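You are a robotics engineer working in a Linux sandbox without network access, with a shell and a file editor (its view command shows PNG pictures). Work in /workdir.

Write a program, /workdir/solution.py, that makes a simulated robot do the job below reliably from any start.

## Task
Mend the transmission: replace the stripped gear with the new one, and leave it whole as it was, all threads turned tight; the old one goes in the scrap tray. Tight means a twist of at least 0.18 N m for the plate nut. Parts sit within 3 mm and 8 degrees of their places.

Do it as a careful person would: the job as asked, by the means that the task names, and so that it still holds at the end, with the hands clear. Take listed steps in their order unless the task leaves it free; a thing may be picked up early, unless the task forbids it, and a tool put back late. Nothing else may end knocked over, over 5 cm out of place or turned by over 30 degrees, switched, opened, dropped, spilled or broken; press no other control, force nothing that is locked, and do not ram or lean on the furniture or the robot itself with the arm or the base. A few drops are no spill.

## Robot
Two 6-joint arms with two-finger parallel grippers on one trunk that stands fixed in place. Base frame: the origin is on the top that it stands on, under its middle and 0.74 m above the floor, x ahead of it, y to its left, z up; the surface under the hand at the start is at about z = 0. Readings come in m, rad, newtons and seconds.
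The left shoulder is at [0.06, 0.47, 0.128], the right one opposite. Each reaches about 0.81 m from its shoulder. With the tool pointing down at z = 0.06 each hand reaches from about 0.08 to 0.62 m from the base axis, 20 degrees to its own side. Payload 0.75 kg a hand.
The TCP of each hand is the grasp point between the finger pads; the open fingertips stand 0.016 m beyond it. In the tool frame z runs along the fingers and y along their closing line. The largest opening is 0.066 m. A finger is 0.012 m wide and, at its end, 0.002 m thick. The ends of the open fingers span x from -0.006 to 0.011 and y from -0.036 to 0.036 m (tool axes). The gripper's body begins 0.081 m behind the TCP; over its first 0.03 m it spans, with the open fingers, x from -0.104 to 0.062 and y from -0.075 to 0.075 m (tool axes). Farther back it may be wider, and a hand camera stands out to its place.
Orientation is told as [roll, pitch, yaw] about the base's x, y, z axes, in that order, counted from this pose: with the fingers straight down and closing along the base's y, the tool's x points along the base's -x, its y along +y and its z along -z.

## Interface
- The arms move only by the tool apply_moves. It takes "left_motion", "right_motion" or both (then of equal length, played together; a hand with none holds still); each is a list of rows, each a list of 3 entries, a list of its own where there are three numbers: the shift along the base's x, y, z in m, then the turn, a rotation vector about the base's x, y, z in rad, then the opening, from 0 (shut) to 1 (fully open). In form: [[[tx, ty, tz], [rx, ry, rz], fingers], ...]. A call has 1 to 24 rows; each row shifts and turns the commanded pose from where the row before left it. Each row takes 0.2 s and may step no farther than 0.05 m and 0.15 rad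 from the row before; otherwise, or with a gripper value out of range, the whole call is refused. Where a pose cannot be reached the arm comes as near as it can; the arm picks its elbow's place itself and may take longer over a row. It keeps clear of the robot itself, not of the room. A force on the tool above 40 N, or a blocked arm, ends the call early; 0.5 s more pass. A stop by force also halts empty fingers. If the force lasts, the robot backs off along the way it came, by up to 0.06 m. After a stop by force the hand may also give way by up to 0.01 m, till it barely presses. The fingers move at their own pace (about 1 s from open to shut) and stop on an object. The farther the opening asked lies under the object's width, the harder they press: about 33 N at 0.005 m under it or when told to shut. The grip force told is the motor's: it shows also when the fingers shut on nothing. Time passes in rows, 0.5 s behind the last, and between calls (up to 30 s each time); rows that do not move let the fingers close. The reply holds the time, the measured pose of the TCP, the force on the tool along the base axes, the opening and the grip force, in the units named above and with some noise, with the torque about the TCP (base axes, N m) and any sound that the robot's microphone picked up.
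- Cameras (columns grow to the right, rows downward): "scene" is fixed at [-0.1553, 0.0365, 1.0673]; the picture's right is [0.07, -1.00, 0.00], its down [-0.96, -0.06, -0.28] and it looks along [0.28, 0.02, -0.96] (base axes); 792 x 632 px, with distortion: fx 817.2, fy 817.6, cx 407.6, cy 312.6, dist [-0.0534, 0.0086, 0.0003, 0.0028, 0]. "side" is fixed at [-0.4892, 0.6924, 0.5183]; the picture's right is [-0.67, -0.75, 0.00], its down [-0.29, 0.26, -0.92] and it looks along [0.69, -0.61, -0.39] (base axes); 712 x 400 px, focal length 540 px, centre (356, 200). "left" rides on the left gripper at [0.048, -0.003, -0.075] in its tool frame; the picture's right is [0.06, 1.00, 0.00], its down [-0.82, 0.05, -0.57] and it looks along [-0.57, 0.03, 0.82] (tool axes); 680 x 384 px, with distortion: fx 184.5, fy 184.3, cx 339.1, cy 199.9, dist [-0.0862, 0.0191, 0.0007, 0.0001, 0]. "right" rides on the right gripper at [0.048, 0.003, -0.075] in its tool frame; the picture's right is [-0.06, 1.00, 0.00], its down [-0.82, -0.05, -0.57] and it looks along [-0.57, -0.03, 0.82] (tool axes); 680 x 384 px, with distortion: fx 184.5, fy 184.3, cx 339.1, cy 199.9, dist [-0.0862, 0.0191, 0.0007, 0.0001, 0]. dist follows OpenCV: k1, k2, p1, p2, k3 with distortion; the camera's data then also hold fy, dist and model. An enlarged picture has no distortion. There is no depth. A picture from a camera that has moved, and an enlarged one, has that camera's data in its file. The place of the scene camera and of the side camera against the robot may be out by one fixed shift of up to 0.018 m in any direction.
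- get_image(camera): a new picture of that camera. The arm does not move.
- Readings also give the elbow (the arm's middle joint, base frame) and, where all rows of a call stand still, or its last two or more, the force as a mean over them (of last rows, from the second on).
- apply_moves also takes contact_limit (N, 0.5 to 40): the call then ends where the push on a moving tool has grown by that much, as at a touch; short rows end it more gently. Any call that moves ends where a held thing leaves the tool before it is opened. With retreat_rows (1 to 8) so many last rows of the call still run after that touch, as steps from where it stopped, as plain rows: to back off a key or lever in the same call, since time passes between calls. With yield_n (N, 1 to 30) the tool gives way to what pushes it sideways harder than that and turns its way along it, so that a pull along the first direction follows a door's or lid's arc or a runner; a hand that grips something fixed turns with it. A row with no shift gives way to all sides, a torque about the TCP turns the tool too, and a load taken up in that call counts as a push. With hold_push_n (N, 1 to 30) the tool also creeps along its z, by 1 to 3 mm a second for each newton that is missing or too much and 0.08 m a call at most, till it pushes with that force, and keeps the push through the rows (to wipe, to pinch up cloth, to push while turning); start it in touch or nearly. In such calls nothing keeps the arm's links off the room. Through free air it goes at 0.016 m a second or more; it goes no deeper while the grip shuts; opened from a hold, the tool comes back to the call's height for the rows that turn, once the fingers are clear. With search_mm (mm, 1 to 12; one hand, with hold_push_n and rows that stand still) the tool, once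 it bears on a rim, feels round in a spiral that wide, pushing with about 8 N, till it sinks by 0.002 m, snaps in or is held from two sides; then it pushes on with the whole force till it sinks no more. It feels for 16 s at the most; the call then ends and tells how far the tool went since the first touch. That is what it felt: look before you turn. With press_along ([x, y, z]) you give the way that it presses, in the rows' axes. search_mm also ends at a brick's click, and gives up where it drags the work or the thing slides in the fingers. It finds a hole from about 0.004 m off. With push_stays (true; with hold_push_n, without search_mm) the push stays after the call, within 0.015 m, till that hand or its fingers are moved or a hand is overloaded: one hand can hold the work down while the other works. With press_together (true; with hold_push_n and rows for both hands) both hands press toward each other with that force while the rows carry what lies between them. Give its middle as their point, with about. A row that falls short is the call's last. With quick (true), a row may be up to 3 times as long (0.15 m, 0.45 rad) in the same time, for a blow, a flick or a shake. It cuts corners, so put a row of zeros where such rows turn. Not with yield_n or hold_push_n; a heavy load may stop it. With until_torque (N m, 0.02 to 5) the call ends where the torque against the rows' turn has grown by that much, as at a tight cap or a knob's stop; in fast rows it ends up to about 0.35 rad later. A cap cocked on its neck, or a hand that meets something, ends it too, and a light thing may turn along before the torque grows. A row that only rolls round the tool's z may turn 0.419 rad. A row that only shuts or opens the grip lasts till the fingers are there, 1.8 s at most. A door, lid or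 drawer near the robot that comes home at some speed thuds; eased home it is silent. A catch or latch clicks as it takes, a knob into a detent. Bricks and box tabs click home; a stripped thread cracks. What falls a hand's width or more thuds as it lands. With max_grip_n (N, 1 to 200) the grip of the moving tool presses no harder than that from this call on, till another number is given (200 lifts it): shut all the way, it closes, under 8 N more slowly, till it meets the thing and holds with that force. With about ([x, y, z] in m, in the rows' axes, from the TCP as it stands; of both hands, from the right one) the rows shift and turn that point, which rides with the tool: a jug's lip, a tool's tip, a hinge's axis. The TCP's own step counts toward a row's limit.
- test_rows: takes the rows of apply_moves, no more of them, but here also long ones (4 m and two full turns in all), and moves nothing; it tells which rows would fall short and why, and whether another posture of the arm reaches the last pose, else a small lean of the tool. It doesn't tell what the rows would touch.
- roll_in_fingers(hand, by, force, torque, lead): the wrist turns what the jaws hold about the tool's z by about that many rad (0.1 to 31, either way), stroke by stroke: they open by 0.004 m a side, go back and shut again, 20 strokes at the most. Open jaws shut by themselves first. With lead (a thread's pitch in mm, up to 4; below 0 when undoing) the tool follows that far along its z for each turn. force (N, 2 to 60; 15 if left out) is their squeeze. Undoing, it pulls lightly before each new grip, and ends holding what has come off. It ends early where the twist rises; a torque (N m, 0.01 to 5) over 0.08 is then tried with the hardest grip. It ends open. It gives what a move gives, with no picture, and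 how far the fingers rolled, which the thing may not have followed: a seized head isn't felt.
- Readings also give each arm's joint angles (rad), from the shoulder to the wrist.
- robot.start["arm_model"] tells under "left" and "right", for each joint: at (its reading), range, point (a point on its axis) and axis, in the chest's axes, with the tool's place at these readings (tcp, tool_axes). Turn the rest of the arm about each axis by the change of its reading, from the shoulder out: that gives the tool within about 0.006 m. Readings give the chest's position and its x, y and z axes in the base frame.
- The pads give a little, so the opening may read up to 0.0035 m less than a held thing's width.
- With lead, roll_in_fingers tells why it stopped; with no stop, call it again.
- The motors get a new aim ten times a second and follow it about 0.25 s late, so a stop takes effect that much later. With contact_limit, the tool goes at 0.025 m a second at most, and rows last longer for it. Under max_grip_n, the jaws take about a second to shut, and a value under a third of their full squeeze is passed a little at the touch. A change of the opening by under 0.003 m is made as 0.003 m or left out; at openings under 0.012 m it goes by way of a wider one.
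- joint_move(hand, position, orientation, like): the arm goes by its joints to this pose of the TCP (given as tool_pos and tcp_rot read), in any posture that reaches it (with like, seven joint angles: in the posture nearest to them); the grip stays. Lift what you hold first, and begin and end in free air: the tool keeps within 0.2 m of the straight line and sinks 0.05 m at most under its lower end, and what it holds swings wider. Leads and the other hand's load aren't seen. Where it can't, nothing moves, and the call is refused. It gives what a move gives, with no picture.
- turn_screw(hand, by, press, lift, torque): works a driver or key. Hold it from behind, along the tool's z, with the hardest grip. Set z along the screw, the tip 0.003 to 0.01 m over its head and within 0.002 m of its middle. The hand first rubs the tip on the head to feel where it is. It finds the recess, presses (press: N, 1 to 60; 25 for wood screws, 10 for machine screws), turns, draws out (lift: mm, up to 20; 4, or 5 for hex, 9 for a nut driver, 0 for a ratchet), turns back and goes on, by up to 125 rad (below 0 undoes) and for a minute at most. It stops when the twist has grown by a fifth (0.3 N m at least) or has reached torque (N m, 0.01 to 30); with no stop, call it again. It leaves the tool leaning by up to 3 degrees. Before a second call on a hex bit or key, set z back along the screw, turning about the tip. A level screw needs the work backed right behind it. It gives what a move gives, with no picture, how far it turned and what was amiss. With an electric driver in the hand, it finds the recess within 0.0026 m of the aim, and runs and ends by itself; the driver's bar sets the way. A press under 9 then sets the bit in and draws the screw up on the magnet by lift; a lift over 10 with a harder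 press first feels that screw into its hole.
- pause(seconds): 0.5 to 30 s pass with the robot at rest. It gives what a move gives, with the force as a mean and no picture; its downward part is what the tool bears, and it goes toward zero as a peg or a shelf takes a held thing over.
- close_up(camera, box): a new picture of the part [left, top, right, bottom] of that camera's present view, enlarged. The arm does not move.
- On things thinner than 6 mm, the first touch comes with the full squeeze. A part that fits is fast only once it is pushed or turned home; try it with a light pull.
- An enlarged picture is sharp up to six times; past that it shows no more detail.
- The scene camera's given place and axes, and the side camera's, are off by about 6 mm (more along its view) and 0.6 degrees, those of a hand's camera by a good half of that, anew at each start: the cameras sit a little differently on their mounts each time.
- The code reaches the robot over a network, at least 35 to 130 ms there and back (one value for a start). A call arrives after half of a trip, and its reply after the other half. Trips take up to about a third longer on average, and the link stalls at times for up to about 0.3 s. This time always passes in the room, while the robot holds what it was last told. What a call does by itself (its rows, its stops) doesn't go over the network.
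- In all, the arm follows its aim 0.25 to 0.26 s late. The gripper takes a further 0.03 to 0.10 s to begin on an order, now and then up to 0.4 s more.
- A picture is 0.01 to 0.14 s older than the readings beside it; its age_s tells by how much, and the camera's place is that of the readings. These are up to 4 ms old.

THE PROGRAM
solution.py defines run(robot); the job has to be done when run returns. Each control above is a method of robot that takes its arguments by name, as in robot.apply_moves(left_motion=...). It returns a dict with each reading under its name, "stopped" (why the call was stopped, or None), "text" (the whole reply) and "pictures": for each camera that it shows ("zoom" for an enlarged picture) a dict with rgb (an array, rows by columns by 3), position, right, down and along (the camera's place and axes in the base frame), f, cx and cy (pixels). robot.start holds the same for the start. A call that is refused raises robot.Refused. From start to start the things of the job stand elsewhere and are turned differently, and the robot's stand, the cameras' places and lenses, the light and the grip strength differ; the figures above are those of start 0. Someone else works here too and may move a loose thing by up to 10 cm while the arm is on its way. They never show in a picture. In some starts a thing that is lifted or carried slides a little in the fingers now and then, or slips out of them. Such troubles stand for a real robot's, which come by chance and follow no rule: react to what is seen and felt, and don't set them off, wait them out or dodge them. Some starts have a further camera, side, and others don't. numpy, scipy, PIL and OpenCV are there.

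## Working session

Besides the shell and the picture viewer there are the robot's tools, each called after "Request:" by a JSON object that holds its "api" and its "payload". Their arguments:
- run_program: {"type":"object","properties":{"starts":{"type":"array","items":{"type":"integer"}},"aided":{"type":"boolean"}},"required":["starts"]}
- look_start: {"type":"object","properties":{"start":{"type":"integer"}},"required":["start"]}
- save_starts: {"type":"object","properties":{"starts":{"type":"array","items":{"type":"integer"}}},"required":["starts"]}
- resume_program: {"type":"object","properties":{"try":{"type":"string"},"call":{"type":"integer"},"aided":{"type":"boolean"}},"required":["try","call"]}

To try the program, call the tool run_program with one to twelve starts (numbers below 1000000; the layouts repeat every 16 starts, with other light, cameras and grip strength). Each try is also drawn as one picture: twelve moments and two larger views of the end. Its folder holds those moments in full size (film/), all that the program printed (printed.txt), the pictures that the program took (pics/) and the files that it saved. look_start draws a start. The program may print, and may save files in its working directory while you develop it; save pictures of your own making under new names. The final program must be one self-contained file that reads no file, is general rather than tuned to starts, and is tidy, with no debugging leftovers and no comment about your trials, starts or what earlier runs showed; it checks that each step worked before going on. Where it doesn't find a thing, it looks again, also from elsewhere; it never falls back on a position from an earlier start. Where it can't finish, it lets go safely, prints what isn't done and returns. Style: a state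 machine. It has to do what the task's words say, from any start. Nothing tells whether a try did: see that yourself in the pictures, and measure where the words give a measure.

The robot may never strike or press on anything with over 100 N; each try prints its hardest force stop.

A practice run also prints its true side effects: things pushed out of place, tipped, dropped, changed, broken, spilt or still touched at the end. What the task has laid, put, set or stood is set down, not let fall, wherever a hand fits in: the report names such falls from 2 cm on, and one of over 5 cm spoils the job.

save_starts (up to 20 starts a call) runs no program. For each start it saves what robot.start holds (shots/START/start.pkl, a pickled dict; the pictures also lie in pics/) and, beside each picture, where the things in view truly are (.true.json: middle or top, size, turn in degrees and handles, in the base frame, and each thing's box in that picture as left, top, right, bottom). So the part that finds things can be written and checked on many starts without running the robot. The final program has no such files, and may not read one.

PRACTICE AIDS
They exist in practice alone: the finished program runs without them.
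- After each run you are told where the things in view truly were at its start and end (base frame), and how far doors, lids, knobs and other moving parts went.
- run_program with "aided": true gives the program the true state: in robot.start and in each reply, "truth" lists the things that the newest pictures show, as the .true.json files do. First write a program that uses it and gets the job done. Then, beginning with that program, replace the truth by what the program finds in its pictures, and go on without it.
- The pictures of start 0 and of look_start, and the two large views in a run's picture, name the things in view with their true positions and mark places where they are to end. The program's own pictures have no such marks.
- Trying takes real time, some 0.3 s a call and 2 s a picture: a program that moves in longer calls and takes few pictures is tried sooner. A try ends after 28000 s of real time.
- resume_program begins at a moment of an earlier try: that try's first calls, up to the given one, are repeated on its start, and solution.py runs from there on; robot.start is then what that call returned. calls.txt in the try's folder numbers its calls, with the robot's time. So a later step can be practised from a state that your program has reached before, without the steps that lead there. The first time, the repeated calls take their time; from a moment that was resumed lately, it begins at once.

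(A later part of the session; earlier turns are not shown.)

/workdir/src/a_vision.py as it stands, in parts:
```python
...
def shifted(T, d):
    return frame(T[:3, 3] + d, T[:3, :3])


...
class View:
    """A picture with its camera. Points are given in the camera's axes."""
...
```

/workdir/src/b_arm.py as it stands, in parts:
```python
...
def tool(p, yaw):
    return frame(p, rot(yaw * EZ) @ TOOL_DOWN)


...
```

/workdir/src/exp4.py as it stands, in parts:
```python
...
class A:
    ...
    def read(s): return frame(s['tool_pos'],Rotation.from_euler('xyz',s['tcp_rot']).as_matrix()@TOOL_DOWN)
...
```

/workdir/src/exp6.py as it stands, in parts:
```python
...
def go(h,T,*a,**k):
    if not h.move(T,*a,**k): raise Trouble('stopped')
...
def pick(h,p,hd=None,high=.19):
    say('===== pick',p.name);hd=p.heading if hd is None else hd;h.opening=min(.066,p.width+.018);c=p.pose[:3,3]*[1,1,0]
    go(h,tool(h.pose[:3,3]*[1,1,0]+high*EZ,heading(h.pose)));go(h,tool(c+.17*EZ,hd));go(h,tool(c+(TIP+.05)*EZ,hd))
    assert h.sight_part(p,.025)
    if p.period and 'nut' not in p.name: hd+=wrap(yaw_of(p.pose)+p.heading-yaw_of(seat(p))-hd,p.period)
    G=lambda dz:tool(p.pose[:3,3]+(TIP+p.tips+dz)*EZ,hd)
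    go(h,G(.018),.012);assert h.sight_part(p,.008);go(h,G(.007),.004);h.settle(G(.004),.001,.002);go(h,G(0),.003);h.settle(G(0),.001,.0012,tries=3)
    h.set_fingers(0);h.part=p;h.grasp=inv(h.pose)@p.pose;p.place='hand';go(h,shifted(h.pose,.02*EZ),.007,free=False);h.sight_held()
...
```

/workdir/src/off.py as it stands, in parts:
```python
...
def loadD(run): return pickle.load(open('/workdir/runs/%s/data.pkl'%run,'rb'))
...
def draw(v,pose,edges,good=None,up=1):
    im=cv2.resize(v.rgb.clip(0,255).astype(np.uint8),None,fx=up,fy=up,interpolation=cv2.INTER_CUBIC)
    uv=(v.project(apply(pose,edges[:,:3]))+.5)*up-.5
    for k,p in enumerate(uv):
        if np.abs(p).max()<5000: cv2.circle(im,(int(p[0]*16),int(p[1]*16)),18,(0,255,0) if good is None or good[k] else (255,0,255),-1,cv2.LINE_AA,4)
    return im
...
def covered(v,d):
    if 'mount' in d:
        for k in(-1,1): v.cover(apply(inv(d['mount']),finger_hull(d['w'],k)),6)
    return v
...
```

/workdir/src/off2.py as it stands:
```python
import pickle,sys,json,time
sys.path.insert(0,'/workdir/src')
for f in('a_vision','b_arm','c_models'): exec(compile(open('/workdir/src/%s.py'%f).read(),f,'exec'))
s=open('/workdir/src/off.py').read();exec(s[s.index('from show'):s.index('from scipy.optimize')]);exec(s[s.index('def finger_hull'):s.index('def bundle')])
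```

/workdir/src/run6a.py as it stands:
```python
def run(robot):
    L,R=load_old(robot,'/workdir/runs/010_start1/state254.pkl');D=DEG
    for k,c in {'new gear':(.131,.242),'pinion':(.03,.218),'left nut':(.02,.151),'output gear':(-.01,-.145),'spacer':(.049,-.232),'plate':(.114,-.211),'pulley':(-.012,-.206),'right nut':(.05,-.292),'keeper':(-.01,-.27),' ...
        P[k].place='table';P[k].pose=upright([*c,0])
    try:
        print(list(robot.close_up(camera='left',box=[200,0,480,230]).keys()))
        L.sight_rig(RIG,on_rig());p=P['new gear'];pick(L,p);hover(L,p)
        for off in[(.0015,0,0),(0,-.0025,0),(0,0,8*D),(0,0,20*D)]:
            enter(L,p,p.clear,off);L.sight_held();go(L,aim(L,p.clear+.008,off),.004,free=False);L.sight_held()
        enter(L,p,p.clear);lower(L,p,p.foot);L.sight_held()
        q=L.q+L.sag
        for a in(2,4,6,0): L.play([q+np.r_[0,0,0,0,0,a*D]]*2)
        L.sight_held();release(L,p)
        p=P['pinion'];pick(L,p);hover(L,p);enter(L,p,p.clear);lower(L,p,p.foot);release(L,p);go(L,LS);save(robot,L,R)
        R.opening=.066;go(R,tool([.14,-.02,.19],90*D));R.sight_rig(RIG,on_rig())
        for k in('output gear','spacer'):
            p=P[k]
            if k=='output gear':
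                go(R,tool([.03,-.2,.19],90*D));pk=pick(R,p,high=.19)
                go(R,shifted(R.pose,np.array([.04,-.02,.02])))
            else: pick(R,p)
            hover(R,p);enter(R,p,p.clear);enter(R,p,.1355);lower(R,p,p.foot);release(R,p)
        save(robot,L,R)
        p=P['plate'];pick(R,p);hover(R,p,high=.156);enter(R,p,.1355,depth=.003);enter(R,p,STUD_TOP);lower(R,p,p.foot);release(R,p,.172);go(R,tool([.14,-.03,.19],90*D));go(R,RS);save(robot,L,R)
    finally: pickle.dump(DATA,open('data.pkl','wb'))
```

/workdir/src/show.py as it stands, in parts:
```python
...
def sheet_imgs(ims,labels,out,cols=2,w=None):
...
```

```bash
cd /workdir; grep -n -B8 -A4 "out of reach" runs/010_start1/log.txt | cut -c1-330 | head -60
```

```text
73-101 r move<settle<reach<take t383 [140.1  36.7 101.6] [ 0.   0.1 90.2] lag [-2.3  1.7 -0.1] F [0.5, 0.7, 3.7] Mz 0.01 w 0.0589 0.1 
74-102 r move<settle<reach<take t384 [139.6  36.1 102.2] [-0.1 -0.  90.2] lag [-1.9  2.1 16.3] F [2.3, 10.8, 0.3] Mz 0.02 w 0.0589 0.0 
75-104 r set_fingers<take t386 [139.5  36.3 102.8] [-0.1 -0.1 90.2] lag [-2.2  3.1 10.1] F [-0.4, 0.7, -0.1] Mz -0.02 w 0.0435 32.9 
76-107 r move<carry<take t387 [139.9  36.7 112.1] [-0.2  0.1 90.1] lag [-2.4  4.1 21. ] F [0.0, 0.0, -4.7] Mz 0.0 w 0.0435 33.0 
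77-108 r move<carry<take t388 [139.4  36.4 124.2] [-0.2 -0.1 90.2] lag [-1.4  3.1 22.9] F [-0.5, 2.0, -5.3] Mz -0.03 w 0.0435 32.1 
78-109 r move<carry<take t391 [140.1  36.9 172.8] [ 0.   0.3 90. ] lag [-1.6  2.3  6.9] F [-1.1, -9.3, -4.6] Mz -0.02 w 0.0435 33.0 
79-113 r move<carry<take t393 [  -8.2 -143.6  182.2] [ 0.2 -0.9 89.9] lag [-3.5  0.8  3.3] F [-2.7, 5.2, 0.2] Mz 0.02 w 0.0435 32.8 
80-114 r move<carry<take t395 [ -10.2 -143.4   31.9] [ 0.1  0.2 90. ] lag [-2.5  2.8 -2.4] F [0.2, 1.1, 2.1] Mz -0.04 w 0.0435 32.9 
81:115 r move<settle<carry<take t396 [ -10.1 -142.5   27. ] [-0.   0.3 90.1] lag [-2.9  8.2 -2.8] F [0.1, -2.1, 0.4] Mz -0.05 w 0.0435 33.6 ["right hand out of reach, approached as far as the arm can: row 1 (row 1: the arm would meet the robot's body; short by 0.004 m and 0.017 rad)"]
82:116 r move<settle<carry<take t397 [ -10.2 -142.5   27. ] [-0.   0.4 90.1] lag [-3.6 11.7 -0.4] F [0.5, -1.3, 0.6] Mz -0.02 w 0.0435 33.1 ["right hand out of reach, approached as far as the arm can: row 1 (row 1: the arm would meet the robot's body; short by 0.008 m and 0.0 rad)"]
83:117 r move<settle<carry<take t398 [ -10.2 -142.5   26.9] [-0.   0.4 90.1] lag [-3.6 11.6 -0.3] F [0.1, -1.3, 1.2] Mz 0.02 w 0.0435 32.5 ["right hand out of reach, approached as far as the arm can: row 1 (row 1: the arm would meet the robot's body; short by 0.008 m and 0.0 rad)"]
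84:118 r move<settle<carry<take t398 [ -10.2 -142.5   26.9] [-0.   0.4 90.1] lag [-3.6 11.6 -0.3] F [0.3, -2.2, 1.0] Mz -0.01 w 0.0435 33.0 ["right hand out of reach, approached as far as the arm can: row 1 (row 1: the arm would meet the robot's body; short by 0.009 m and 0.0 rad)"]
85:119 r move<settle<carry<take t399 [ -10.2 -142.5   26.9] [-0.   0.4 90.1] lag [-3.6 11.6 -0.3] F [0.7, -1.1, 0.8] Mz -0.01 w 0.0435 32.9 ["right hand out of reach, approached as far as the arm can: row 1 (row 1: the arm would meet the robot's body; short by 0.008 m and 0.0 rad)"]
86:120 r move<settle<carry<take t400 [ -10.2 -142.4   26.9] [-0.   0.4 90.1] lag [-3.6 11.5 -0.2] F [0.4, -1.7, 0.0] Mz 0.01 w 0.0435 32.2 ["right hand out of reach, approached as far as the arm can: row 1 (row 1: the arm would meet the robot's body; short by 0.007 m and 0.0 rad)"]
87:121 r move<settle<carry<take t401 [ -10.2 -142.5   25.8] [-0.   0.5 90.1] lag [-2.8  8.2 -1.5] F [0.2, -3.4, 0.8] Mz -0.01 w 0.0435 32.1 ["right hand out of reach, approached as far as the arm can: row 1 (row 1: the arm would meet the robot's body; short by 0.007 m and 0.0 rad)"]
88:122 r move<settle<carry<take t401 [ -10.2 -142.4   25.6] [-0.   0.4 90.1] lag [-2.8  8.1 -1.3] F [0.4, -2.4, 0.4] Mz -0.01 w 0.0435 32.8 ["right hand out of reach, approached as far as the arm can: row 1 (row 1: the arm would meet the robot's body; short by 0.007 m and 0.0 rad)"]
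89-123 r move<carry<take t403 [ -10. -143.   17.] [-0.2  0.8 90.3] lag [-2.2  5.3 -3. ] F [1.6, -7.5, 20.3] Mz -0.04 w 0.0435 32.5 
90-124 r set_fingers<carry<take t404 [ -10.3 -142.3   17. ] [-0.3  0.5 90.4] lag [-3.6  5.8  5.3] F [-0.2, -1.7, 0.2] Mz -0.01 w 0.0576 0.2 
91:126 r move<carry<take t405 [  -9.5 -143.8   18.4] [-0.6  1.  90.2] lag [-5.8 10.9 52.8] F [0.4, -0.3, -4.6] Mz -0.04 w 0.0576 0.0 ["right hand out of reach, approached as far as the arm can: row 1 (row 1: the arm would meet the robot's body; short by 0.009 m and 0.017 rad)"]
92:128 r move<carry<take t406 [  -9.5 -143.6   18.6] [-0.6  1.  90.2] lag [ -5.    8.  176.9] F [0.1, 0.5, -3.8] Mz -0.03 w 0.0576 0.1 ["right hand out of reach, approached as far as the arm can: row 1 (row 1: the arm would meet the robot's body; short by 0.042 m and 0.035 rad)"]
93-130 r move t408 [  97.4 -267.1  259.9] [-0.1 -1.9 90.3] lag [ 1.5 -1.2  0.9] F [-0.3, 1.6, -1.7] Mz 0.01 w 0.0576 0.1 
94-131 l move<survey t410 [140.8 101.9 182.9] [ -0.2   0.8 -90. ] lag [ 1.8 -8.2  1. ] F [-1.8, 5.6, -0.3] Mz -0.02 w 0.0659 0.0 
95-132 l move<survey t411 [140.  100.3 190. ] [ -0.1   0.4 -90. ] lag [-1.7 -4.8  9.2] F [0.3, -0.2, -3.8] Mz -0.05 w 0.0659 0.1 
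96-  look half 0.89 151 strain 0.8 moved [-0.6 -1.7 -0.4] [-0.01 -0.05  0.13] [ 1.49 -0.56  0.74 -3.63 -0.77  2.31] [-0.5 -5.  -0.8]
```

```bash
cd /workdir; python3 - <<'E'
s=open('src/run6a.py').read()
s=s.replace("""                go(R,tool([.03,-.2,.19],90*D));pk=pick(R,p,high=.19)
                go(R,shifted(R.pose,np.array([.04,-.02,.02])))""","""                go(R,tool([.1,-.15,.2],-30*D));pick(R,p,-30*D)
                go(R,tool([.03,-.17,.12],-30*D));go(R,tool([.1,-.17,.17],90*D))""")
open('src/run6a.py','w').write(s)
E
cat src/a_vision.py src/b_arm.py src/c_models.py src/d_hand.py src/dev.py src/exp6.py src/run6a.py > solution.py
```

```text
(no output)
```

Request:
{"api": "resume_program", "payload": {"try": "010_start1", "call": 516, "aided": true}}

```text
start 1: the program crashed; ended at 591 s after 111 calls; force stops 14, the hardest at 58 N; side effects: none; picture: runs/011_start1/film.png
truly, at the start (base frame, m): lower sleeve middle [0.14, 0.036, 0.077], turned -90.0 degrees; new gear middle [0.131, 0.242, 0.006], turned -10.0 degrees; brass pinion middle [0.14, 0.074, 0.094], turned -90.0 degrees; output gear middle [0.14, 0.036, 0.09], turned -90.0 degrees; bearing plate middle [0.14, 0.06, 0.112], turned -90.0 degrees; output pulley middle [0.14, 0.036, 0.126], turned -90.0 degrees; plate nut middle [0.14, 0.146, 0.127], turned -90.0 degrees; plate nut middle [0.14, -0.026, 0.127], turned -90.0 degrees; shaft keeper middle [0.14, 0.036, 0.144], turned -90.0 degrees; stripped gear middle [0.14, 0.074, 0.076], turned -90.0 degrees; scrap tray top [0.225, -0.22, 0.004], turned -90.0 degrees; leaflet middle [0.292, 0.328, 0.133], turned -90.0 degrees; scrap tray middle [0.225, -0.22, 0.013], turned -90.0 degrees; pine blank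 middle [0.4, -0.24, 0.01], turned 91.0 degrees; cordless driver middle [0.533, 0.187, 0.028], turned 90.0 degrees; driver chuck middle [0.45, 0.281, 0.028], turned to 0.0 degrees (shut 0.0, open 360.0)
truly, at the end (base frame, m): lower sleeve middle [0.14, 0.036, 0.077], turned -90.0 degrees; new gear middle [0.14, 0.074, 0.076], turned -30.0 degrees; brass pinion middle [0.026, 0.218, 0.012], turned -90.0 degrees; output gear middle [-0.013, -0.141, 0.006], turned -90.0 degrees; gear spacer middle [0.047, -0.229, 0.005], turned -90.0 degrees; bearing plate middle [0.114, -0.211, 0.005], turned -90.0 degrees; output pulley middle [-0.016, -0.203, 0.009], turned -90.0 degrees; plate nut middle [0.017, 0.151, 0.01], turned -44.0 degrees; plate nut middle [0.048, -0.293, 0.01], turned -9.0 degrees; shaft keeper middle [-0.016, -0.267, 0.008], turned -90.0 degrees; stripped gear middle [0.225, -0.22, 0.01], turned -29.0 degrees; scrap tray top [0.225, -0.219, 0.004], turned -90.0 degrees; leaflet middle [0.292, 0.328, 0.133], turned -90.0 degrees; scrap tray middle [0.225, -0.219, 0.013], turned -90.0 degrees; pine blank middle [0.4, -0.24, 0.01], turned 91.0 degrees; pine blank middle [0.4, -0.35, 0.01], turned 83.0 degrees
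truly, parts that move: driver chuck turns from 0 (shut) to 360 (open) degrees: 0 at the start, 0 to 0 on the way, 0 at the end; wood screw turns from 0 (shut) to 3240 (open) degrees: 0 at the start, 0 to 0 on the way, 0 at the end
['stopped', 'text', '1.51 times; it has an f, cx and cy of its own', 'truth', 'pictures']
  return _methods._mean(a, axis=axis, dtype=dtype,
  ret = ret.dtype.type(ret / rcount)
Traceback (most recent call last):
  File "solution.py", line 923, in run
    p=P['pinion'];pick(L,p);hover(L,p);enter(L,p,p.clear);lower(L,p,p.foot);release(L,p);go(L,LS);save(robot,L,R)
                  ~~~~^^^^^
  File "solution.py", line 889, in pick
    go(h,G(.018),.012);assert h.sight_part(p,.008);go(h,G(.007),.004);h.settle(G(.004),.001,.002);go(h,G(0),.003);h.settle(G(0),.001,.0012,tries=3)
                              ~~~~~~~~~~~~^^^^^^^^
AssertionError
```

```bash
cd /workdir; sed "s/\['stops so far[^]]*\]//" runs/011_start1/log.txt | cut -c1-260
```

```text
3     sight_rig  True share 0.95 n 311 strain 1.5 fits 1 moved [0.2 1.9 0.1] [ 0.02  0.02 -0.09]
===== pick new gear
4 l move<go<pick t503 [140.   76.5 190.1] [ -0.1   0.1 -89.8] lag [ 1.3 -0.9 14. ] F [-0.3, -0.2, -3.4] Mz 0.02 w 0.0659 0.0 
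5 l move<go<pick t505 [130.7 243.3 171.5] [  0.5  -1.1 -90.6] lag [1.9 0.8 2.3] F [1.9, -3.9, 0.9] Mz 0.04 w 0.0659 0.0 
6 l move<go<pick t506 [128.5 241.9  62.9] [ -0.2   0.4 -89.8] lag [ 3.3 -1.2 -0.2] F [1.3, -1.2, 2.3] Mz 0.0 w 0.0659 0.0 
7     sight_part new gear True share 1.00 n 258 strain 0.5 fits 6 moved [ 0.  -0.   0.7] [ 0. -0. -0.] at [132.7 242.7  -0.1] [-0.1  0.  49.4]
8 l move<go<pick t507 [131.5 243.   36.4] [ -0.1  -0.  -71.2] lag [ 4.1 -1.2 -1.2] F [0.8, -0.6, 3.1] Mz -0.02 w 0.0659 0.0 
9     sight_part new gear True share 1.00 n 257 strain 0.2 fits 6 moved [0.  0.  0.1] [ 0.01  0.02 -0.01] at [132.6 242.8  -0.1] [-0.1 -0.1 49.4]
10 l move<go<pick t509 [133.2 239.7  27.2] [ -0.1  -0.5 -70.8] lag [ 2.   1.9 -3.3] F [0.6, -1.0, 6.9] Mz 0.05 w 0.0659 0.1 
11 l move<settle<pick t509 [134.5 237.6  25.6] [ -0.1  -1.2 -70.8] lag [ 0.3  6.4 -6.4] F [0.2, -0.7, 12.7] Mz 0.02 w 0.0659 0.0 
12 l move<settle<pick t510 [133.  237.2  25.5] [ -0.7  -1.2 -70.3] lag [-1.6 12.4 -9. ] F [-0.9, -4.3, 15.9] Mz -0.02 w 0.0659 0.0 
13 l move<settle<pick t511 [134.  237.4  25.4] [ -0.3  -1.2 -70.5] lag [ -1.8  16.7 -11.6] F [0.2, -8.4, 23.5] Mz 0.03 w 0.0659 0.0 
14 l move<settle<pick t512 [134.2 237.4  25.5] [ -0.1  -1.2 -70.7] lag [ -3.4  20.5 -13.9] F [-0.2, -7.3, 28.7] Mz 0.02 w 0.0659 0.0 
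15 l move<settle<pick t512 [134.2 237.4  25.4] [ -0.2  -1.2 -70.6] lag [ -4.8  23.3 -15.8] F [1.8, -11.7, 30.6] Mz -0.02 w 0.0659 0.0 
16 l move<settle<pick t513 [134.  237.4  25.4] [ -0.3  -1.2 -70.5] lag [ -5.8  26.1 -17.4] F [2.7, -14.5, 28.9] Mz 0.0 w 0.0659 0.1 
17 l move<settle<pick t514 [134.  237.4  25.4] [ -0.3  -1.2 -70.5] lag [ -6.4  29.  -18.9] F [3.7, -18.6, 32.2] Mz -0.02 w 0.0659 0.1 
18 l move<settle<pick t515 [134.  237.3  25.5] [ -0.4  -1.2 -70.7] lag [ -7.3  31.9 -20.4] F [-0.5, 0.1, 0.5] Mz -0.01 w 0.0659 0.0 
19 l move<go<pick t516 [133.5 244.3  16.4] [  0.2   0.1 -69.6] lag [ -6.3  22.5 -15.1] F [1.5, -1.2, 18.0] Mz 0.06 w 0.0659 0.1 
20 l move<settle<pick t517 [134.5 241.7  18.7] [ -0.1   0.1 -69.8] lag [-3.3 12.1 -6.4] F [-1.2, 4.7, -2.5] Mz -0.03 w 0.0659 0.0 
21 l move<settle<pick t518 [134.2 243.3  18.8] [  0.   -0.5 -69.9] lag [-6.2 17.8 -7.9] F [4.6, -4.3, -1.0] Mz 0.25 w 0.0659 0.1 
22 l move<settle<pick t518 [133.9 243.8  16.4] [  0.3   0.9 -69.5] lag [ -5.1  13.3 -10. ] F [0.0, 10.3, 9.2] Mz 0.28 w 0.0659 0.1 
23 l set_fingers<pick t520 [133.8 243.6  16.4] [  0.2   0.9 -69.6] lag [-4.5 16.  -8.8] F [2.1, -3.7, 0.3] Mz 0.12 w 0.0512 32.7 
24 l move<go<pick t521 [132.3 241.8  36.3] [  0.4   0.4 -70.5] load [131.2 241.   19.7] [-0.6  0.  48.5] lag [-1.3 11.7 -3.2] F [0.1, 0.0, -6.5] Mz -0.04 w 0.0512 32.9 
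25     sight_held new gear False share 0.44 n 93 strain 3.4 fits 12 grasp [-0.5 -1.4 16.6] [ -0.7   0.6 119. ] change [0. 0. 0. 0. 0. 0.]
26 l move<go<hover t523 [133.3 233.3 172.6] [  0.4  -0.1 -70.9] load [132.3 232.3 156. ] [-1.1  0.2 48.1] lag [-2.9 16.2 -1.1] F [-0.3, -0.3, -5.3] Mz -0.02 w 0.0512 32.4 
27 l move<go<hover t525 [141.8  68.3 169.9] [ -0.9   2.1 -89.4] load [140.1  68.4 153.3] [ 1.5  0.3 29.7] lag [-4.3 16.5 -5.1] F [-1.2, 6.1, -4.4] Mz 0.04 w 0.0512 32.7 
28 l move<go<hover t526 [140.9  74.3 141. ] [ -0.2   1.8 -89.7] load [139.4  74.3 124.5] [ 0.9 -0.1 29.3] lag [-4.1 19.6  1. ] F [2.3, -8.2, -1.3] Mz 0.0 w 0.0512 32.7 
29     sight_rig new gear True share 0.80 n 73 strain 0.5 fits 1 moved [-0.  -0.3 -1.6] [ 0.04  0.26 -0.04]
30     sight_held new gear False share 0.46 n 97 strain 3.4 fits 12 grasp [-0.5 -1.4 16.6] [ -0.7   0.6 119. ] change [0. 0. 0. 0. 0. 0.]
31 l move<go<enter t527 [143.7  74.2 139.9] [  0.    1.2 -88.9] load [142.3  74.1 123.4] [ 0.3 -0.1 30.1] lag [-2.2 19.9  1.1] F [2.0, -7.5, -1.5] Mz 0.02 w 0.0512 33.2 
32     sight_rig new gear True share 0.80 n 74 strain 0.4 fits 1 moved [-0.   0.1  0.1] [-0.02  0.    0.02]
33 l move<settle<enter t528 [142.1  75.  138.9] [ -0.2   0.7 -88.7] load [140.6  74.7 122.3] [ 0.   0.4 30.4] lag [-3.1 18.6  1.2] F [1.2, -8.2, -1.1] Mz 0.02 w 0.0512 33.1 
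34 l move<settle<enter t529 [143.3  73.4 136.9] [ -0.    1.  -88.7] load [141.9  73.2 120.3] [ 0.1  0.1 30.3] lag [-2.3 15.  -3.8] F [-1.4, 6.2, -3.5] Mz 0.03 w 0.0512 33.2 
35 l move<settle<enter t530 [143.2  73.3 139.3] [ -0.    0.6 -88.7] load [141.8  72.9 122.7] [-0.2  0.3 30.3] lag [-3.8 18.3  4.6] F [0.7, -3.1, -4.0] Mz 0.03 w 0.0512 33.0 
36 l move<settle<enter t530 [143.1  73.3 139.3] [  0.3   0.7 -89. ] load [141.8  73.  122.8] [-0.3 -0.  30. ] lag [-4.1 18.4 -1.2] F [1.2, -4.4, -2.2] Mz -0.02 w 0.0512 33.1 
37 l move<settle<enter t531 [143.1  74.7 139.4] [  0.4   1.1 -88.9] load [141.8  74.5 122.9] [ 0.  -0.3 30.1] lag [-3.3 17.6 -1.2] F [0.8, -2.4, -2.3] Mz 0.03 w 0.0512 32.9 
38 l move<settle<enter t532 [142.4  74.  139.4] [  0.1   0.8 -88.6] load [141.1  73.7 122.9] [-0.1  0.  30.4] lag [-2.5 16.1 -1.3] F [0.3, -2.1, -1.2] Mz 0.03 w 0.0512 33.2 
settled True
39 l move<go<enter t533 [142.8  74.1 135.6] [  0.3   0.7 -88.8] load [141.5  73.8 119. ] [-0.2 -0.1 30.2] lag [ -2.6  19.  -14.7] F [1.0, 0.0, 14.8] Mz -0.06 w 0.0512 32.5 
ENTER new gear (0.0015, 0, 0) foot below top 0.8
40     sight_held new gear False share 0.43 n 90 strain 3.2 fits 12 grasp [-0.5 -1.4 16.6] [ -0.7   0.6 119. ] change [0. 0. 0. 0. 0. 0.]
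41 l move<go t535 [142.7  73.6 145.9] [  0.2   0.7 -88.8] load [141.4  73.2 129.3] [-0.3  0.  30.2] lag [-2.2 16.2  5.5] F [0.4, -0.3, -4.2] Mz 0.03 w 0.0512 33.2 
42     sight_held new gear False share 0.41 n 86 strain 3.3 fits 12 grasp [-0.5 -1.4 16.6] [ -0.7   0.6 119. ] change [0. 0. 0. 0. 0. 0.]
43 l move<go<enter t536 [141.1  70.7 142.7] [  0.4   0.5 -88.8] load [139.8  70.3 126.1] [-0.5 -0.  30.2] lag [-3.3 16.8 -8.3] F [0.1, 2.3, -0.1] Mz 0.01 w 0.0512 32.8 
44     sight_rig new gear True share 0.84 n 81 strain 0.5 fits 1 moved [ 0.1 -0.2  0.1] [-0.01 -0.02 -0.01]
45 l move<settle<enter t537 [143.   72.1 138.5] [  0.1   1.1 -88.8] load [141.6  71.9 122. ] [ 0.2 -0.1 30.2] lag [-3.7 19.4 -9.8] F [-1.0, -1.6, 0.3] Mz 0.01 w 0.0512 33.0 
46 l move<settle<enter t538 [141.4  72.  138.3] [  0.1   1.2 -88.7] load [140.1  71.8 121.8] [ 0.3 -0.1 30.3] lag [-3.5 16.2 -1.3] F [0.5, -1.1, -2.6] Mz 0.02 w 0.0512 32.9 
47 l move<settle<enter t538 [141.5  71.3 141.1] [  0.2   0.6 -88.7] load [140.2  70.9 124.5] [-0.3  0.1 30.3] lag [-3.4 17.   2.7] F [0.8, -5.8, -0.9] Mz -0.05 w 0.0512 33.0 
48 l move<settle<enter t539 [141.2  72.3 140.4] [  0.1   1.  -88.7] load [139.9  72.  123.8] [ 0.1 -0.  30.3] lag [-3.  17.  -8.9] F [-0.8, 3.5, -0.4] Mz -0.01 w 0.0512 33.0 
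49 l move<settle<enter t540 [140.6  72.6 138.8] [ -0.    1.3 -88.7] load [139.2  72.4 122.3] [ 0.4 -0.  30.3] lag [-2.2 15.3 -8. ] F [-1.8, 7.5, 2.0] Mz -0.04 w 0.0512 32.6 
50 l move<settle<enter t541 [140.6  72.6 138.9] [  0.    1.3 -88.9] load [139.2  72.4 122.3] [ 0.4 -0.1 30.1] lag [-1.5 14.7 -2.6] F [-0.8, 2.4, 0.3] Mz -0.03 w 0.0512 32.4 
51 l move<settle<enter t541 [140.4  72.5 138.9] [  0.1   1.3 -89. ] load [139.   72.4 122.3] [ 0.4 -0.2 30. ] lag [-1.1 13.9 -2.6] F [-1.6, 5.1, -0.7] Mz -0.05 w 0.0512 32.8 
52 l move<settle<enter t542 [140.3  72.1 138.9] [  0.4   1.3 -89.2] load [139.   72.  122.3] [ 0.2 -0.4 29.8] lag [-0.4 13.4 -2.7] F [-0.9, 3.6, 3.7] Mz -0.02 w 0.0512 33.2 
settled False
53 l move<go<enter t544 [140.   72.  134.1] [  0.4   0.6 -89.4] load [138.7  71.6 117.5] [-0.4 -0.  29.7] lag [ -1.1  15.6 -14.6] F [-1.3, 6.0, 16.6] Mz -0.16 w 0.0512 32.7 
ENTER new gear (0, -0.0025, 0) foot below top 2.3
54     sight_held new gear False share 0.35 n 74 strain 0.5 fits 12 grasp [-0.5 -1.4 16.6] [ -0.7   0.6 119. ] change [0. 0. 0. 0. 0. 0.]
55 l move<go t545 [140.2  69.1 140.6] [  0.2   0.8 -88.9] load [138.8  68.8 124.1] [-0.1 -0.  30.1] lag [-0.9 16.   3.9] F [-0.8, 2.2, -5.8] Mz 0.03 w 0.0512 32.4 
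56     sight_held new gear False share 0.36 n 73 strain 2.0 fits 12 grasp [-0.5 -1.4 16.6] [ -0.7   0.6 119. ] change [0. 0. 0. 0. 0. 0.]
57 l move<go<enter t546 [141.1  72.5 140.6] [  0.6   0.3 -80.9] load [139.9  71.9 124. ] [-0.7 -0.1 38.1] lag [-2.6 19.1  1.2] F [1.9, -8.1, -0.4] Mz 0.01 w 0.0512 33.1 
58     sight_rig new gear True share 0.78 n 73 strain 0.2 fits 1 moved [-0.1  0.   0. ] [ 0.02 -0.01  0.01]
59 l move<settle<enter t547 [140.4  72.1 140. ] [  0.3   0.3 -80.8] load [139.2  71.5 123.4] [-0.6  0.1 38.2] lag [-1.2 17.2 -8.4] F [-1.2, 3.0, 0.8] Mz 0.0 w 0.0512 33.5 
60 l move<settle<enter t548 [140.5  72.3 140. ] [  0.1   0.4 -81. ] load [139.2  71.7 123.4] [-0.5  0.2 38. ] lag [-0.8 18.5 -2.6] F [-0.8, 0.4, -3.4] Mz 0.04 w 0.0512 33.0 
61 l move<settle<enter t549 [140.9  72.9 141. ] [  0.3   0.6 -81.3] load [139.6  72.3 124.4] [-0.4  0.  37.7] lag [ 1.3 19.3 -3.6] F [-1.3, 0.7, -4.1] Mz 0.06 w 0.0512 33.1 
62 l move<settle<enter t549 [141.5  72.4 140.6] [  0.1   0.4 -81.1] load [140.2  71.8 124. ] [-0.5  0.2 37.9] lag [-0.8 19.  -6.1] F [-0.2, -3.7, 1.1] Mz 0.0 w 0.0512 33.4 
63 l move<settle<enter t550 [141.3  72.2 140.3] [  0.    0.3 -81.1] load [140.   71.5 123.8] [-0.5  0.4 37.9] lag [-2.  22.7 -6.6] F [1.7, -11.3, 4.5] Mz 0.02 w 0.0512 33.5 
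64 l move<settle<enter t551 [141.1  72.5 140.5] [  0.    0.4 -81.1] load [139.8  71.9 124. ] [-0.4  0.3 37.9] lag [-0.5 21.2 -3.9] F [-0.4, -6.0, -2.2] Mz 0.03 w 0.0512 32.7 
65 l move<settle<enter t552 [140.4  73.1 141.2] [  0.3   0.7 -81.4] load [139.1  72.6 124.7] [-0.3 -0.  37.6] lag [ 0.2 21.6 -4.3] F [-1.2, -3.2, -2.6] Mz 0.05 w 0.0512 32.7 
66 l move<settle<enter t552 [139.8  72.6 140.1] [  0.1   0.5 -81.5] load [138.5  72.1 123.6] [-0.4  0.2 37.5] lag [-0.  22.  -7.3] F [0.4, -9.3, 5.0] Mz -0.05 w 0.0512 33.0 
settled False
67 l move<go<enter t554 [140.1  71.9 137.5] [ -0.3  -0.3 -81.7] load [138.8  71.1 121. ] [-0.8  1.  37.3] lag [  0.   24.2 -19.7] F [0.1, -6.9, 16.5] Mz -0.12 w 0.0512 33.2 
ENTER new gear (0, 0, 0.13962634015954636) foot below top -1.2
68     sight_held new gear False share 0.34 n 72 strain 0.3 fits 12 grasp [-0.5 -1.4 16.6] [ -0.7   0.6 119. ] change [0. 0. 0. 0. 0. 0.]
69 l move<go t555 [140.7  74.3 142.9] [  0.1   1.  -81.2] load [139.4  73.9 126.4] [ 0.  -0.  37.8] lag [ 1.  18.   0.4] F [-1.5, 0.9, -1.8] Mz -0.02 w 0.0512 33.0 
70     sight_held new gear False share 0.36 n 75 strain 1.1 fits 12 grasp [-0.5 -1.4 16.6] [ -0.7   0.6 119. ] change [0. 0. 0. 0. 0. 0.]
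71 l move<go<enter t556 [143.7  75.5 142.8] [  0.5   0.6 -68.9] load [142.7  74.7 126.3] [-0.5 -0.2 50.1] lag [-3.2 20.4 -8.4] F [1.1, -7.3, 7.5] Mz -0.12 w 0.0512 33.0 
72     sight_rig new gear True share 0.77 n 92 strain 1.5 fits 1 moved [-0.   0.3  0. ] [0.02 0.   0.04]
73 l move<settle<enter t557 [143.8  74.5 142.3] [  0.5   0.1 -68.7] load [142.8  73.6 125.7] [-0.8  0.1 50.3] lag [ -6.7  17.2 -12.3] F [1.2, -1.2, 7.0] Mz -0.06 w 0.0512 32.3 
74 l move<settle<enter t558 [143.6  74.8 142. ] [  0.5   0.3 -68.5] load [142.6  73.9 125.5] [-0.7  0.  50.5] lag [ -8.6  19.4 -14.3] F [0.7, 2.3, 8.3] Mz 0.01 w 0.0512 33.4 
75 l move<settle<enter t559 [143.3  75.5 141. ] [  0.3   0.8 -68.6] load [142.1  74.8 124.5] [-0.2 -0.1 50.4] lag [ -9.5  18.5 -15.4] F [0.7, 4.0, 10.5] Mz 0.02 w 0.0512 32.9 
76 l move<settle<enter t559 [143.1  75.6 140.9] [  0.2   0.9 -68.6] load [142.   74.9 124.3] [-0.  -0.1 50.4] lag [-10.1  16.  -16.1] F [0.7, 7.5, 12.1] Mz -0.02 w 0.0512 32.6 
77 l move<settle<enter t560 [143.2  75.4 141. ] [  0.7   0.8 -68.8] load [142.2  74.7 124.4] [-0.4 -0.4 50.2] lag [ -9.7  15.6 -17.2] F [0.2, 8.6, 14.2] Mz -0.04 w 0.0512 32.8 
78 l move<settle<enter t561 [142.8  74.5 140.6] [  0.5   0.7 -68.8] load [141.7  73.7 124.1] [-0.3 -0.2 50.2] lag [ -9.1  15.8 -17.8] F [1.0, 4.5, 15.4] Mz -0.03 w 0.0512 32.9 
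79 l move<settle<enter t562 [141.9  74.9 140.8] [  0.1   0.9 -68.7] load [140.7  74.2 124.2] [ 0.   0.  50.3] lag [-9.3 17.5 -9.1] F [1.5, 2.5, 1.1] Mz -0.02 w 0.0512 33.5 
80 l move<settle<enter t563 [138.7  73.3 140.1] [  0.3   0.6 -69.3] load [137.5  72.5 123.5] [-0.3  0.  49.7] lag [-5.  17.3 -8.5] F [0.3, -0.2, 1.5] Mz -0.03 w 0.0512 33.0 
settled False
81 l move<go<enter t565 [140.3  73.2 135.8] [ -0.1   0.4 -69.1] load [139.1  72.3 119.2] [-0.4  0.4 49.9] lag [ -6.2  21.8 -25.3] F [2.0, -1.1, 24.2] Mz -0.1 w 0.0512 32.6 
ENTER new gear (0, 0, 0.3490658503988659) foot below top 0.6
82     sight_held new gear False share 0.29 n 63 strain 1.0 fits 12 grasp [-0.5 -1.4 16.6] [ -0.7   0.6 119. ] change [0. 0. 0. 0. 0. 0.]
83 l move<go t566 [139.3  75.4 140.9] [  0.5   1.2 -69.5] load [138.2  74.8 124.3] [ 0.1 -0.5 49.5] lag [-2.9 15.4  5.8] F [-1.0, 0.6, -5.5] Mz 0.03 w 0.0512 33.1 
84     sight_held new gear False share 0.35 n 75 strain 0.9 fits 12 grasp [-0.5 -1.4 16.6] [ -0.7   0.6 119. ] change [0. 0. 0. 0. 0. 0.]
85 l move<go<enter t567 [139.8  74.3 139.4] [ -1.1   1.  -89.3] load [138.1  74.  122.8] [ 0.7  1.  29.7] lag [-2.3 14.7 -4.6] F [-1.4, 6.6, -3.6] Mz 0.02 w 0.0512 32.8 
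86     sight_rig new gear True share 0.76 n 69 strain 0.4 fits 1 moved [ 0.1 -0.1  0.1] [-0.03 -0.02  0.09]
87 l move<settle<enter t568 [140.6  73.9 139.1] [ -0.5   1.  -88.9] load [139.   73.6 122.5] [ 0.4  0.5 30.1] lag [-3.9 17.4 -8.8] F [-0.1, 0.5, 0.5] Mz -0.03 w 0.0512 32.9 
88 l move<settle<enter t569 [140.6  74.1 137.5] [ -0.5   1.3 -89.2] load [139.1  74.  120.9] [ 0.6  0.3 29.8] lag [-4.  18.2  1.4] F [1.2, -5.1, -2.3] Mz 0.02 w 0.0512 32.8 
89 l move<settle<enter t570 [140.8  74.2 137.9] [ -0.2   1.3 -89.1] load [139.4  74.1 121.3] [ 0.5  0.1 29.9] lag [-3.8 17.3  1.8] F [2.0, -6.9, -2.6] Mz -0.04 w 0.0512 32.5 
90 l move<settle<enter t570 [140.8  74.2 138.2] [  0.    1.3 -89.3] load [139.4  74.  121.7] [ 0.4 -0.1 29.7] lag [-2.6 17.3  2.1] F [0.7, -4.7, -3.4] Mz 0.02 w 0.0512 32.4 
91 l move<settle<enter t571 [141.   74.1 138.3] [  0.2   1.3 -89.4] load [139.6  74.  121.8] [ 0.3 -0.3 29.6] lag [-2.9 17.   2.6] F [0.2, -2.0, -4.6] Mz 0.01 w 0.0512 33.4 
settled True
92 l move<go<enter t572 [139.9  73.  125.3] [  0.2   1.6 -89.8] load [138.6  72.9 108.7] [ 0.5 -0.4 29.2] lag [ -2.6  21.4 -12.4] F [1.5, -5.6, 8.0] Mz -0.05 w 0.0512 32.7 
ENTER new gear (0, 0, 0) foot below top 11.1
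93 l move<go<lower t574 [140.   73.1 109.3] [ -0.1   1.4 -89.4] load [138.6  73.   92.7] [ 0.5 -0.  29.7] lag [ -3.9  21.8 -13. ] F [1.3, -5.4, 3.8] Mz -0.09 w 0.0512 32.9 
94 l move<go<lower t576 [139.9  73.5  91.1] [ -0.1   1.  -89.6] load [138.5  73.2  74.5] [ 0.2  0.2 29.4] lag [ -3.3  22.6 -10.5] F [1.6, -12.1, 1.7] Mz -0.03 w 0.0512 32.4 
95 l move<go<lower t577 [139.8  73.8  89.2] [  0.1   0.9 -89.6] load [138.5  73.6  72.6] [-0.   0.  29.4] lag [ -3.3  22.8 -19. ] F [-0.6, -2.0, 17.6] Mz -0.09 w 0.0512 33.1 
96 l move<go<lower t578 [140.   73.9  89. ] [  0.1   0.4 -89.6] load [138.6  73.5  72.4] [-0.4  0.3 29.4] lag [ -3.3  22.8 -21.8] F [1.5, -1.8, 22.1] Mz -0.09 w 0.0512 33.3 
SEATED new gear 2.3
97     sight_held new gear False share 0.41 n 88 strain 1.2 fits 12 grasp [-0.5 -1.4 16.6] [ -0.7   0.6 119. ] change [0. 0. 0. 0. 0. 0.]
98 l  t579 [139.9  73.8  89.3] [  0.1   0.3 -88.4] load [138.6  73.3  72.7] [-0.5  0.3 30.6] lag [-4.9 18.9 -5.7] F [2.7, -7.9, 1.8] Mz -0.07 w 0.0512 32.4 
99 l  t580 [139.9  73.7  89.1] [  0.1   0.2 -86.1] load [138.6  73.2  72.6] [-0.6  0.3 32.9] lag [-4.9 19.  -5.7] F [3.5, -7.2, 4.6] Mz -0.08 w 0.0512 32.7 
100 l  t581 [139.9  73.7  89.1] [  0.1   0.2 -85.3] load [138.6  73.2  72.6] [-0.6  0.3 33.7] lag [-4.9 19.  -5.7] F [2.5, -8.3, 2.3] Mz -0.19 w 0.0512 32.6 
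101 l  t582 [139.9  74.   89.2] [  0.1   0.3 -89.5] load [138.5  73.6  72.6] [-0.5  0.3 29.5] lag [-4.9 18.8 -5.7] F [1.2, -3.9, -0.9] Mz 0.01 w 0.0512 33.1 
102     sight_held new gear False share 0.38 n 80 strain 1.2 fits 12 grasp [-0.5 -1.4 16.6] [ -0.7   0.6 119. ] change [0. 0. 0. 0. 0. 0.]
103 l set_fingers<release t584 [139.7  74.9  88.4] [  0.    0.5 -89.6] load [138.4  74.5  71.8] [-0.3  0.3 29.4] lag [-4.8 18.2 -4.7] F [0.8, -3.9, 0.7] Mz -0.04 w 0.0634 0.1 
105 l move<go<release t586 [138.5  73.1 189.7] [ -0.4   0.2 -89.5] lag [-3.9 17.8  5. ] F [0.6, -0.2, -4.2] Mz 0.03 w 0.0634 0.1 
106     sight_rig  True share 0.94 n 279 strain 1.9 fits 1 moved [-0. -0.  0.] [-0.02 -0.16 -0.04]
===== pick pinion
107 l move<go<pick t587 [139.6  73.1 190.8] [  0.1   0.1 -89.5] lag [-4.2 17.8 -7.7] F [-0.9, 0.7, 1.8] Mz 0.0 w 0.0461 0.0 
108 l move<go<pick t589 [ 37.3 219.5 169.5] [  0.4  -1.  -90.3] lag [-4.3 20.2 -7.8] F [0.5, -4.4, 2.7] Mz 0.02 w 0.0461 0.1 
109 l move<go<pick t590 [ 32.8 224.6  62.9] [  0.8   1.6 -90.4] lag [ -4.5  19.3 -11.8] F [0.2, -1.7, 2.3] Mz -0.01 w 0.0461 0.0 
110     sight_part pinion True share 1.00 n 126 strain 0.3 fits 6 moved [-0.1 -0.2  0.8] [ 0.02 -0.12  0.  ] at [ 29.6 219.4  -0. ] [-0.  -0.  30.1]
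111 l move<go<pick t591 [ 31.1 222.4  43.4] [  0.4   0.4 -90.2] lag [ -4.8  18.6 -12.5] F [0.3, -0.9, 1.7] Mz -0.02 w 0.0461 0.0 
112     sight_part pinion False share 0.21 n 27 strain 0.7 fits 6 moved [0. 0. 0.] [0. 0. 0.] at [ 29.6 219.4  -0. ] [-0.  -0.  30.1]
```

```bash
cd /workdir; cat > src/look.py <<'E'
exec(open('/workdir/src/off2.py').read())
D=loadD(sys.argv[1])
if len(sys.argv)==2: print([(d['n'],d['tag'],d.get('ok')) for d in D])
else:
    sel=[d for a in sys.argv[4:] for d in D if str(d['n'])==a]
    ims=[]
    for d in sel:
        v=View(d['pic'])
        if 'edges' in d:
            im=draw(v,d['pose'],d['edges'],d['good'] if d['good'] is not None and len(d['good'])==len(d['edges']) else None)
            c=np.unpackbits(d['covered'])[:v.covered.size].reshape(v.covered.shape);im[(c>0)&(cv2.erode(c,np.ones((3,3)))==0)]=(255,255,0)
        else: im=v.rgb
        ims.append(im)
    sheet_imgs(ims,['%s %s'%(d['n'],d['tag']) for d in sel],'/tmp/s.png',int(sys.argv[2]),int(sys.argv[3]) or None)
E
python3 src/look.py 011_start1 3 500 7 25 30 29 102 104 110 112 106
```

```text
(no output)
```

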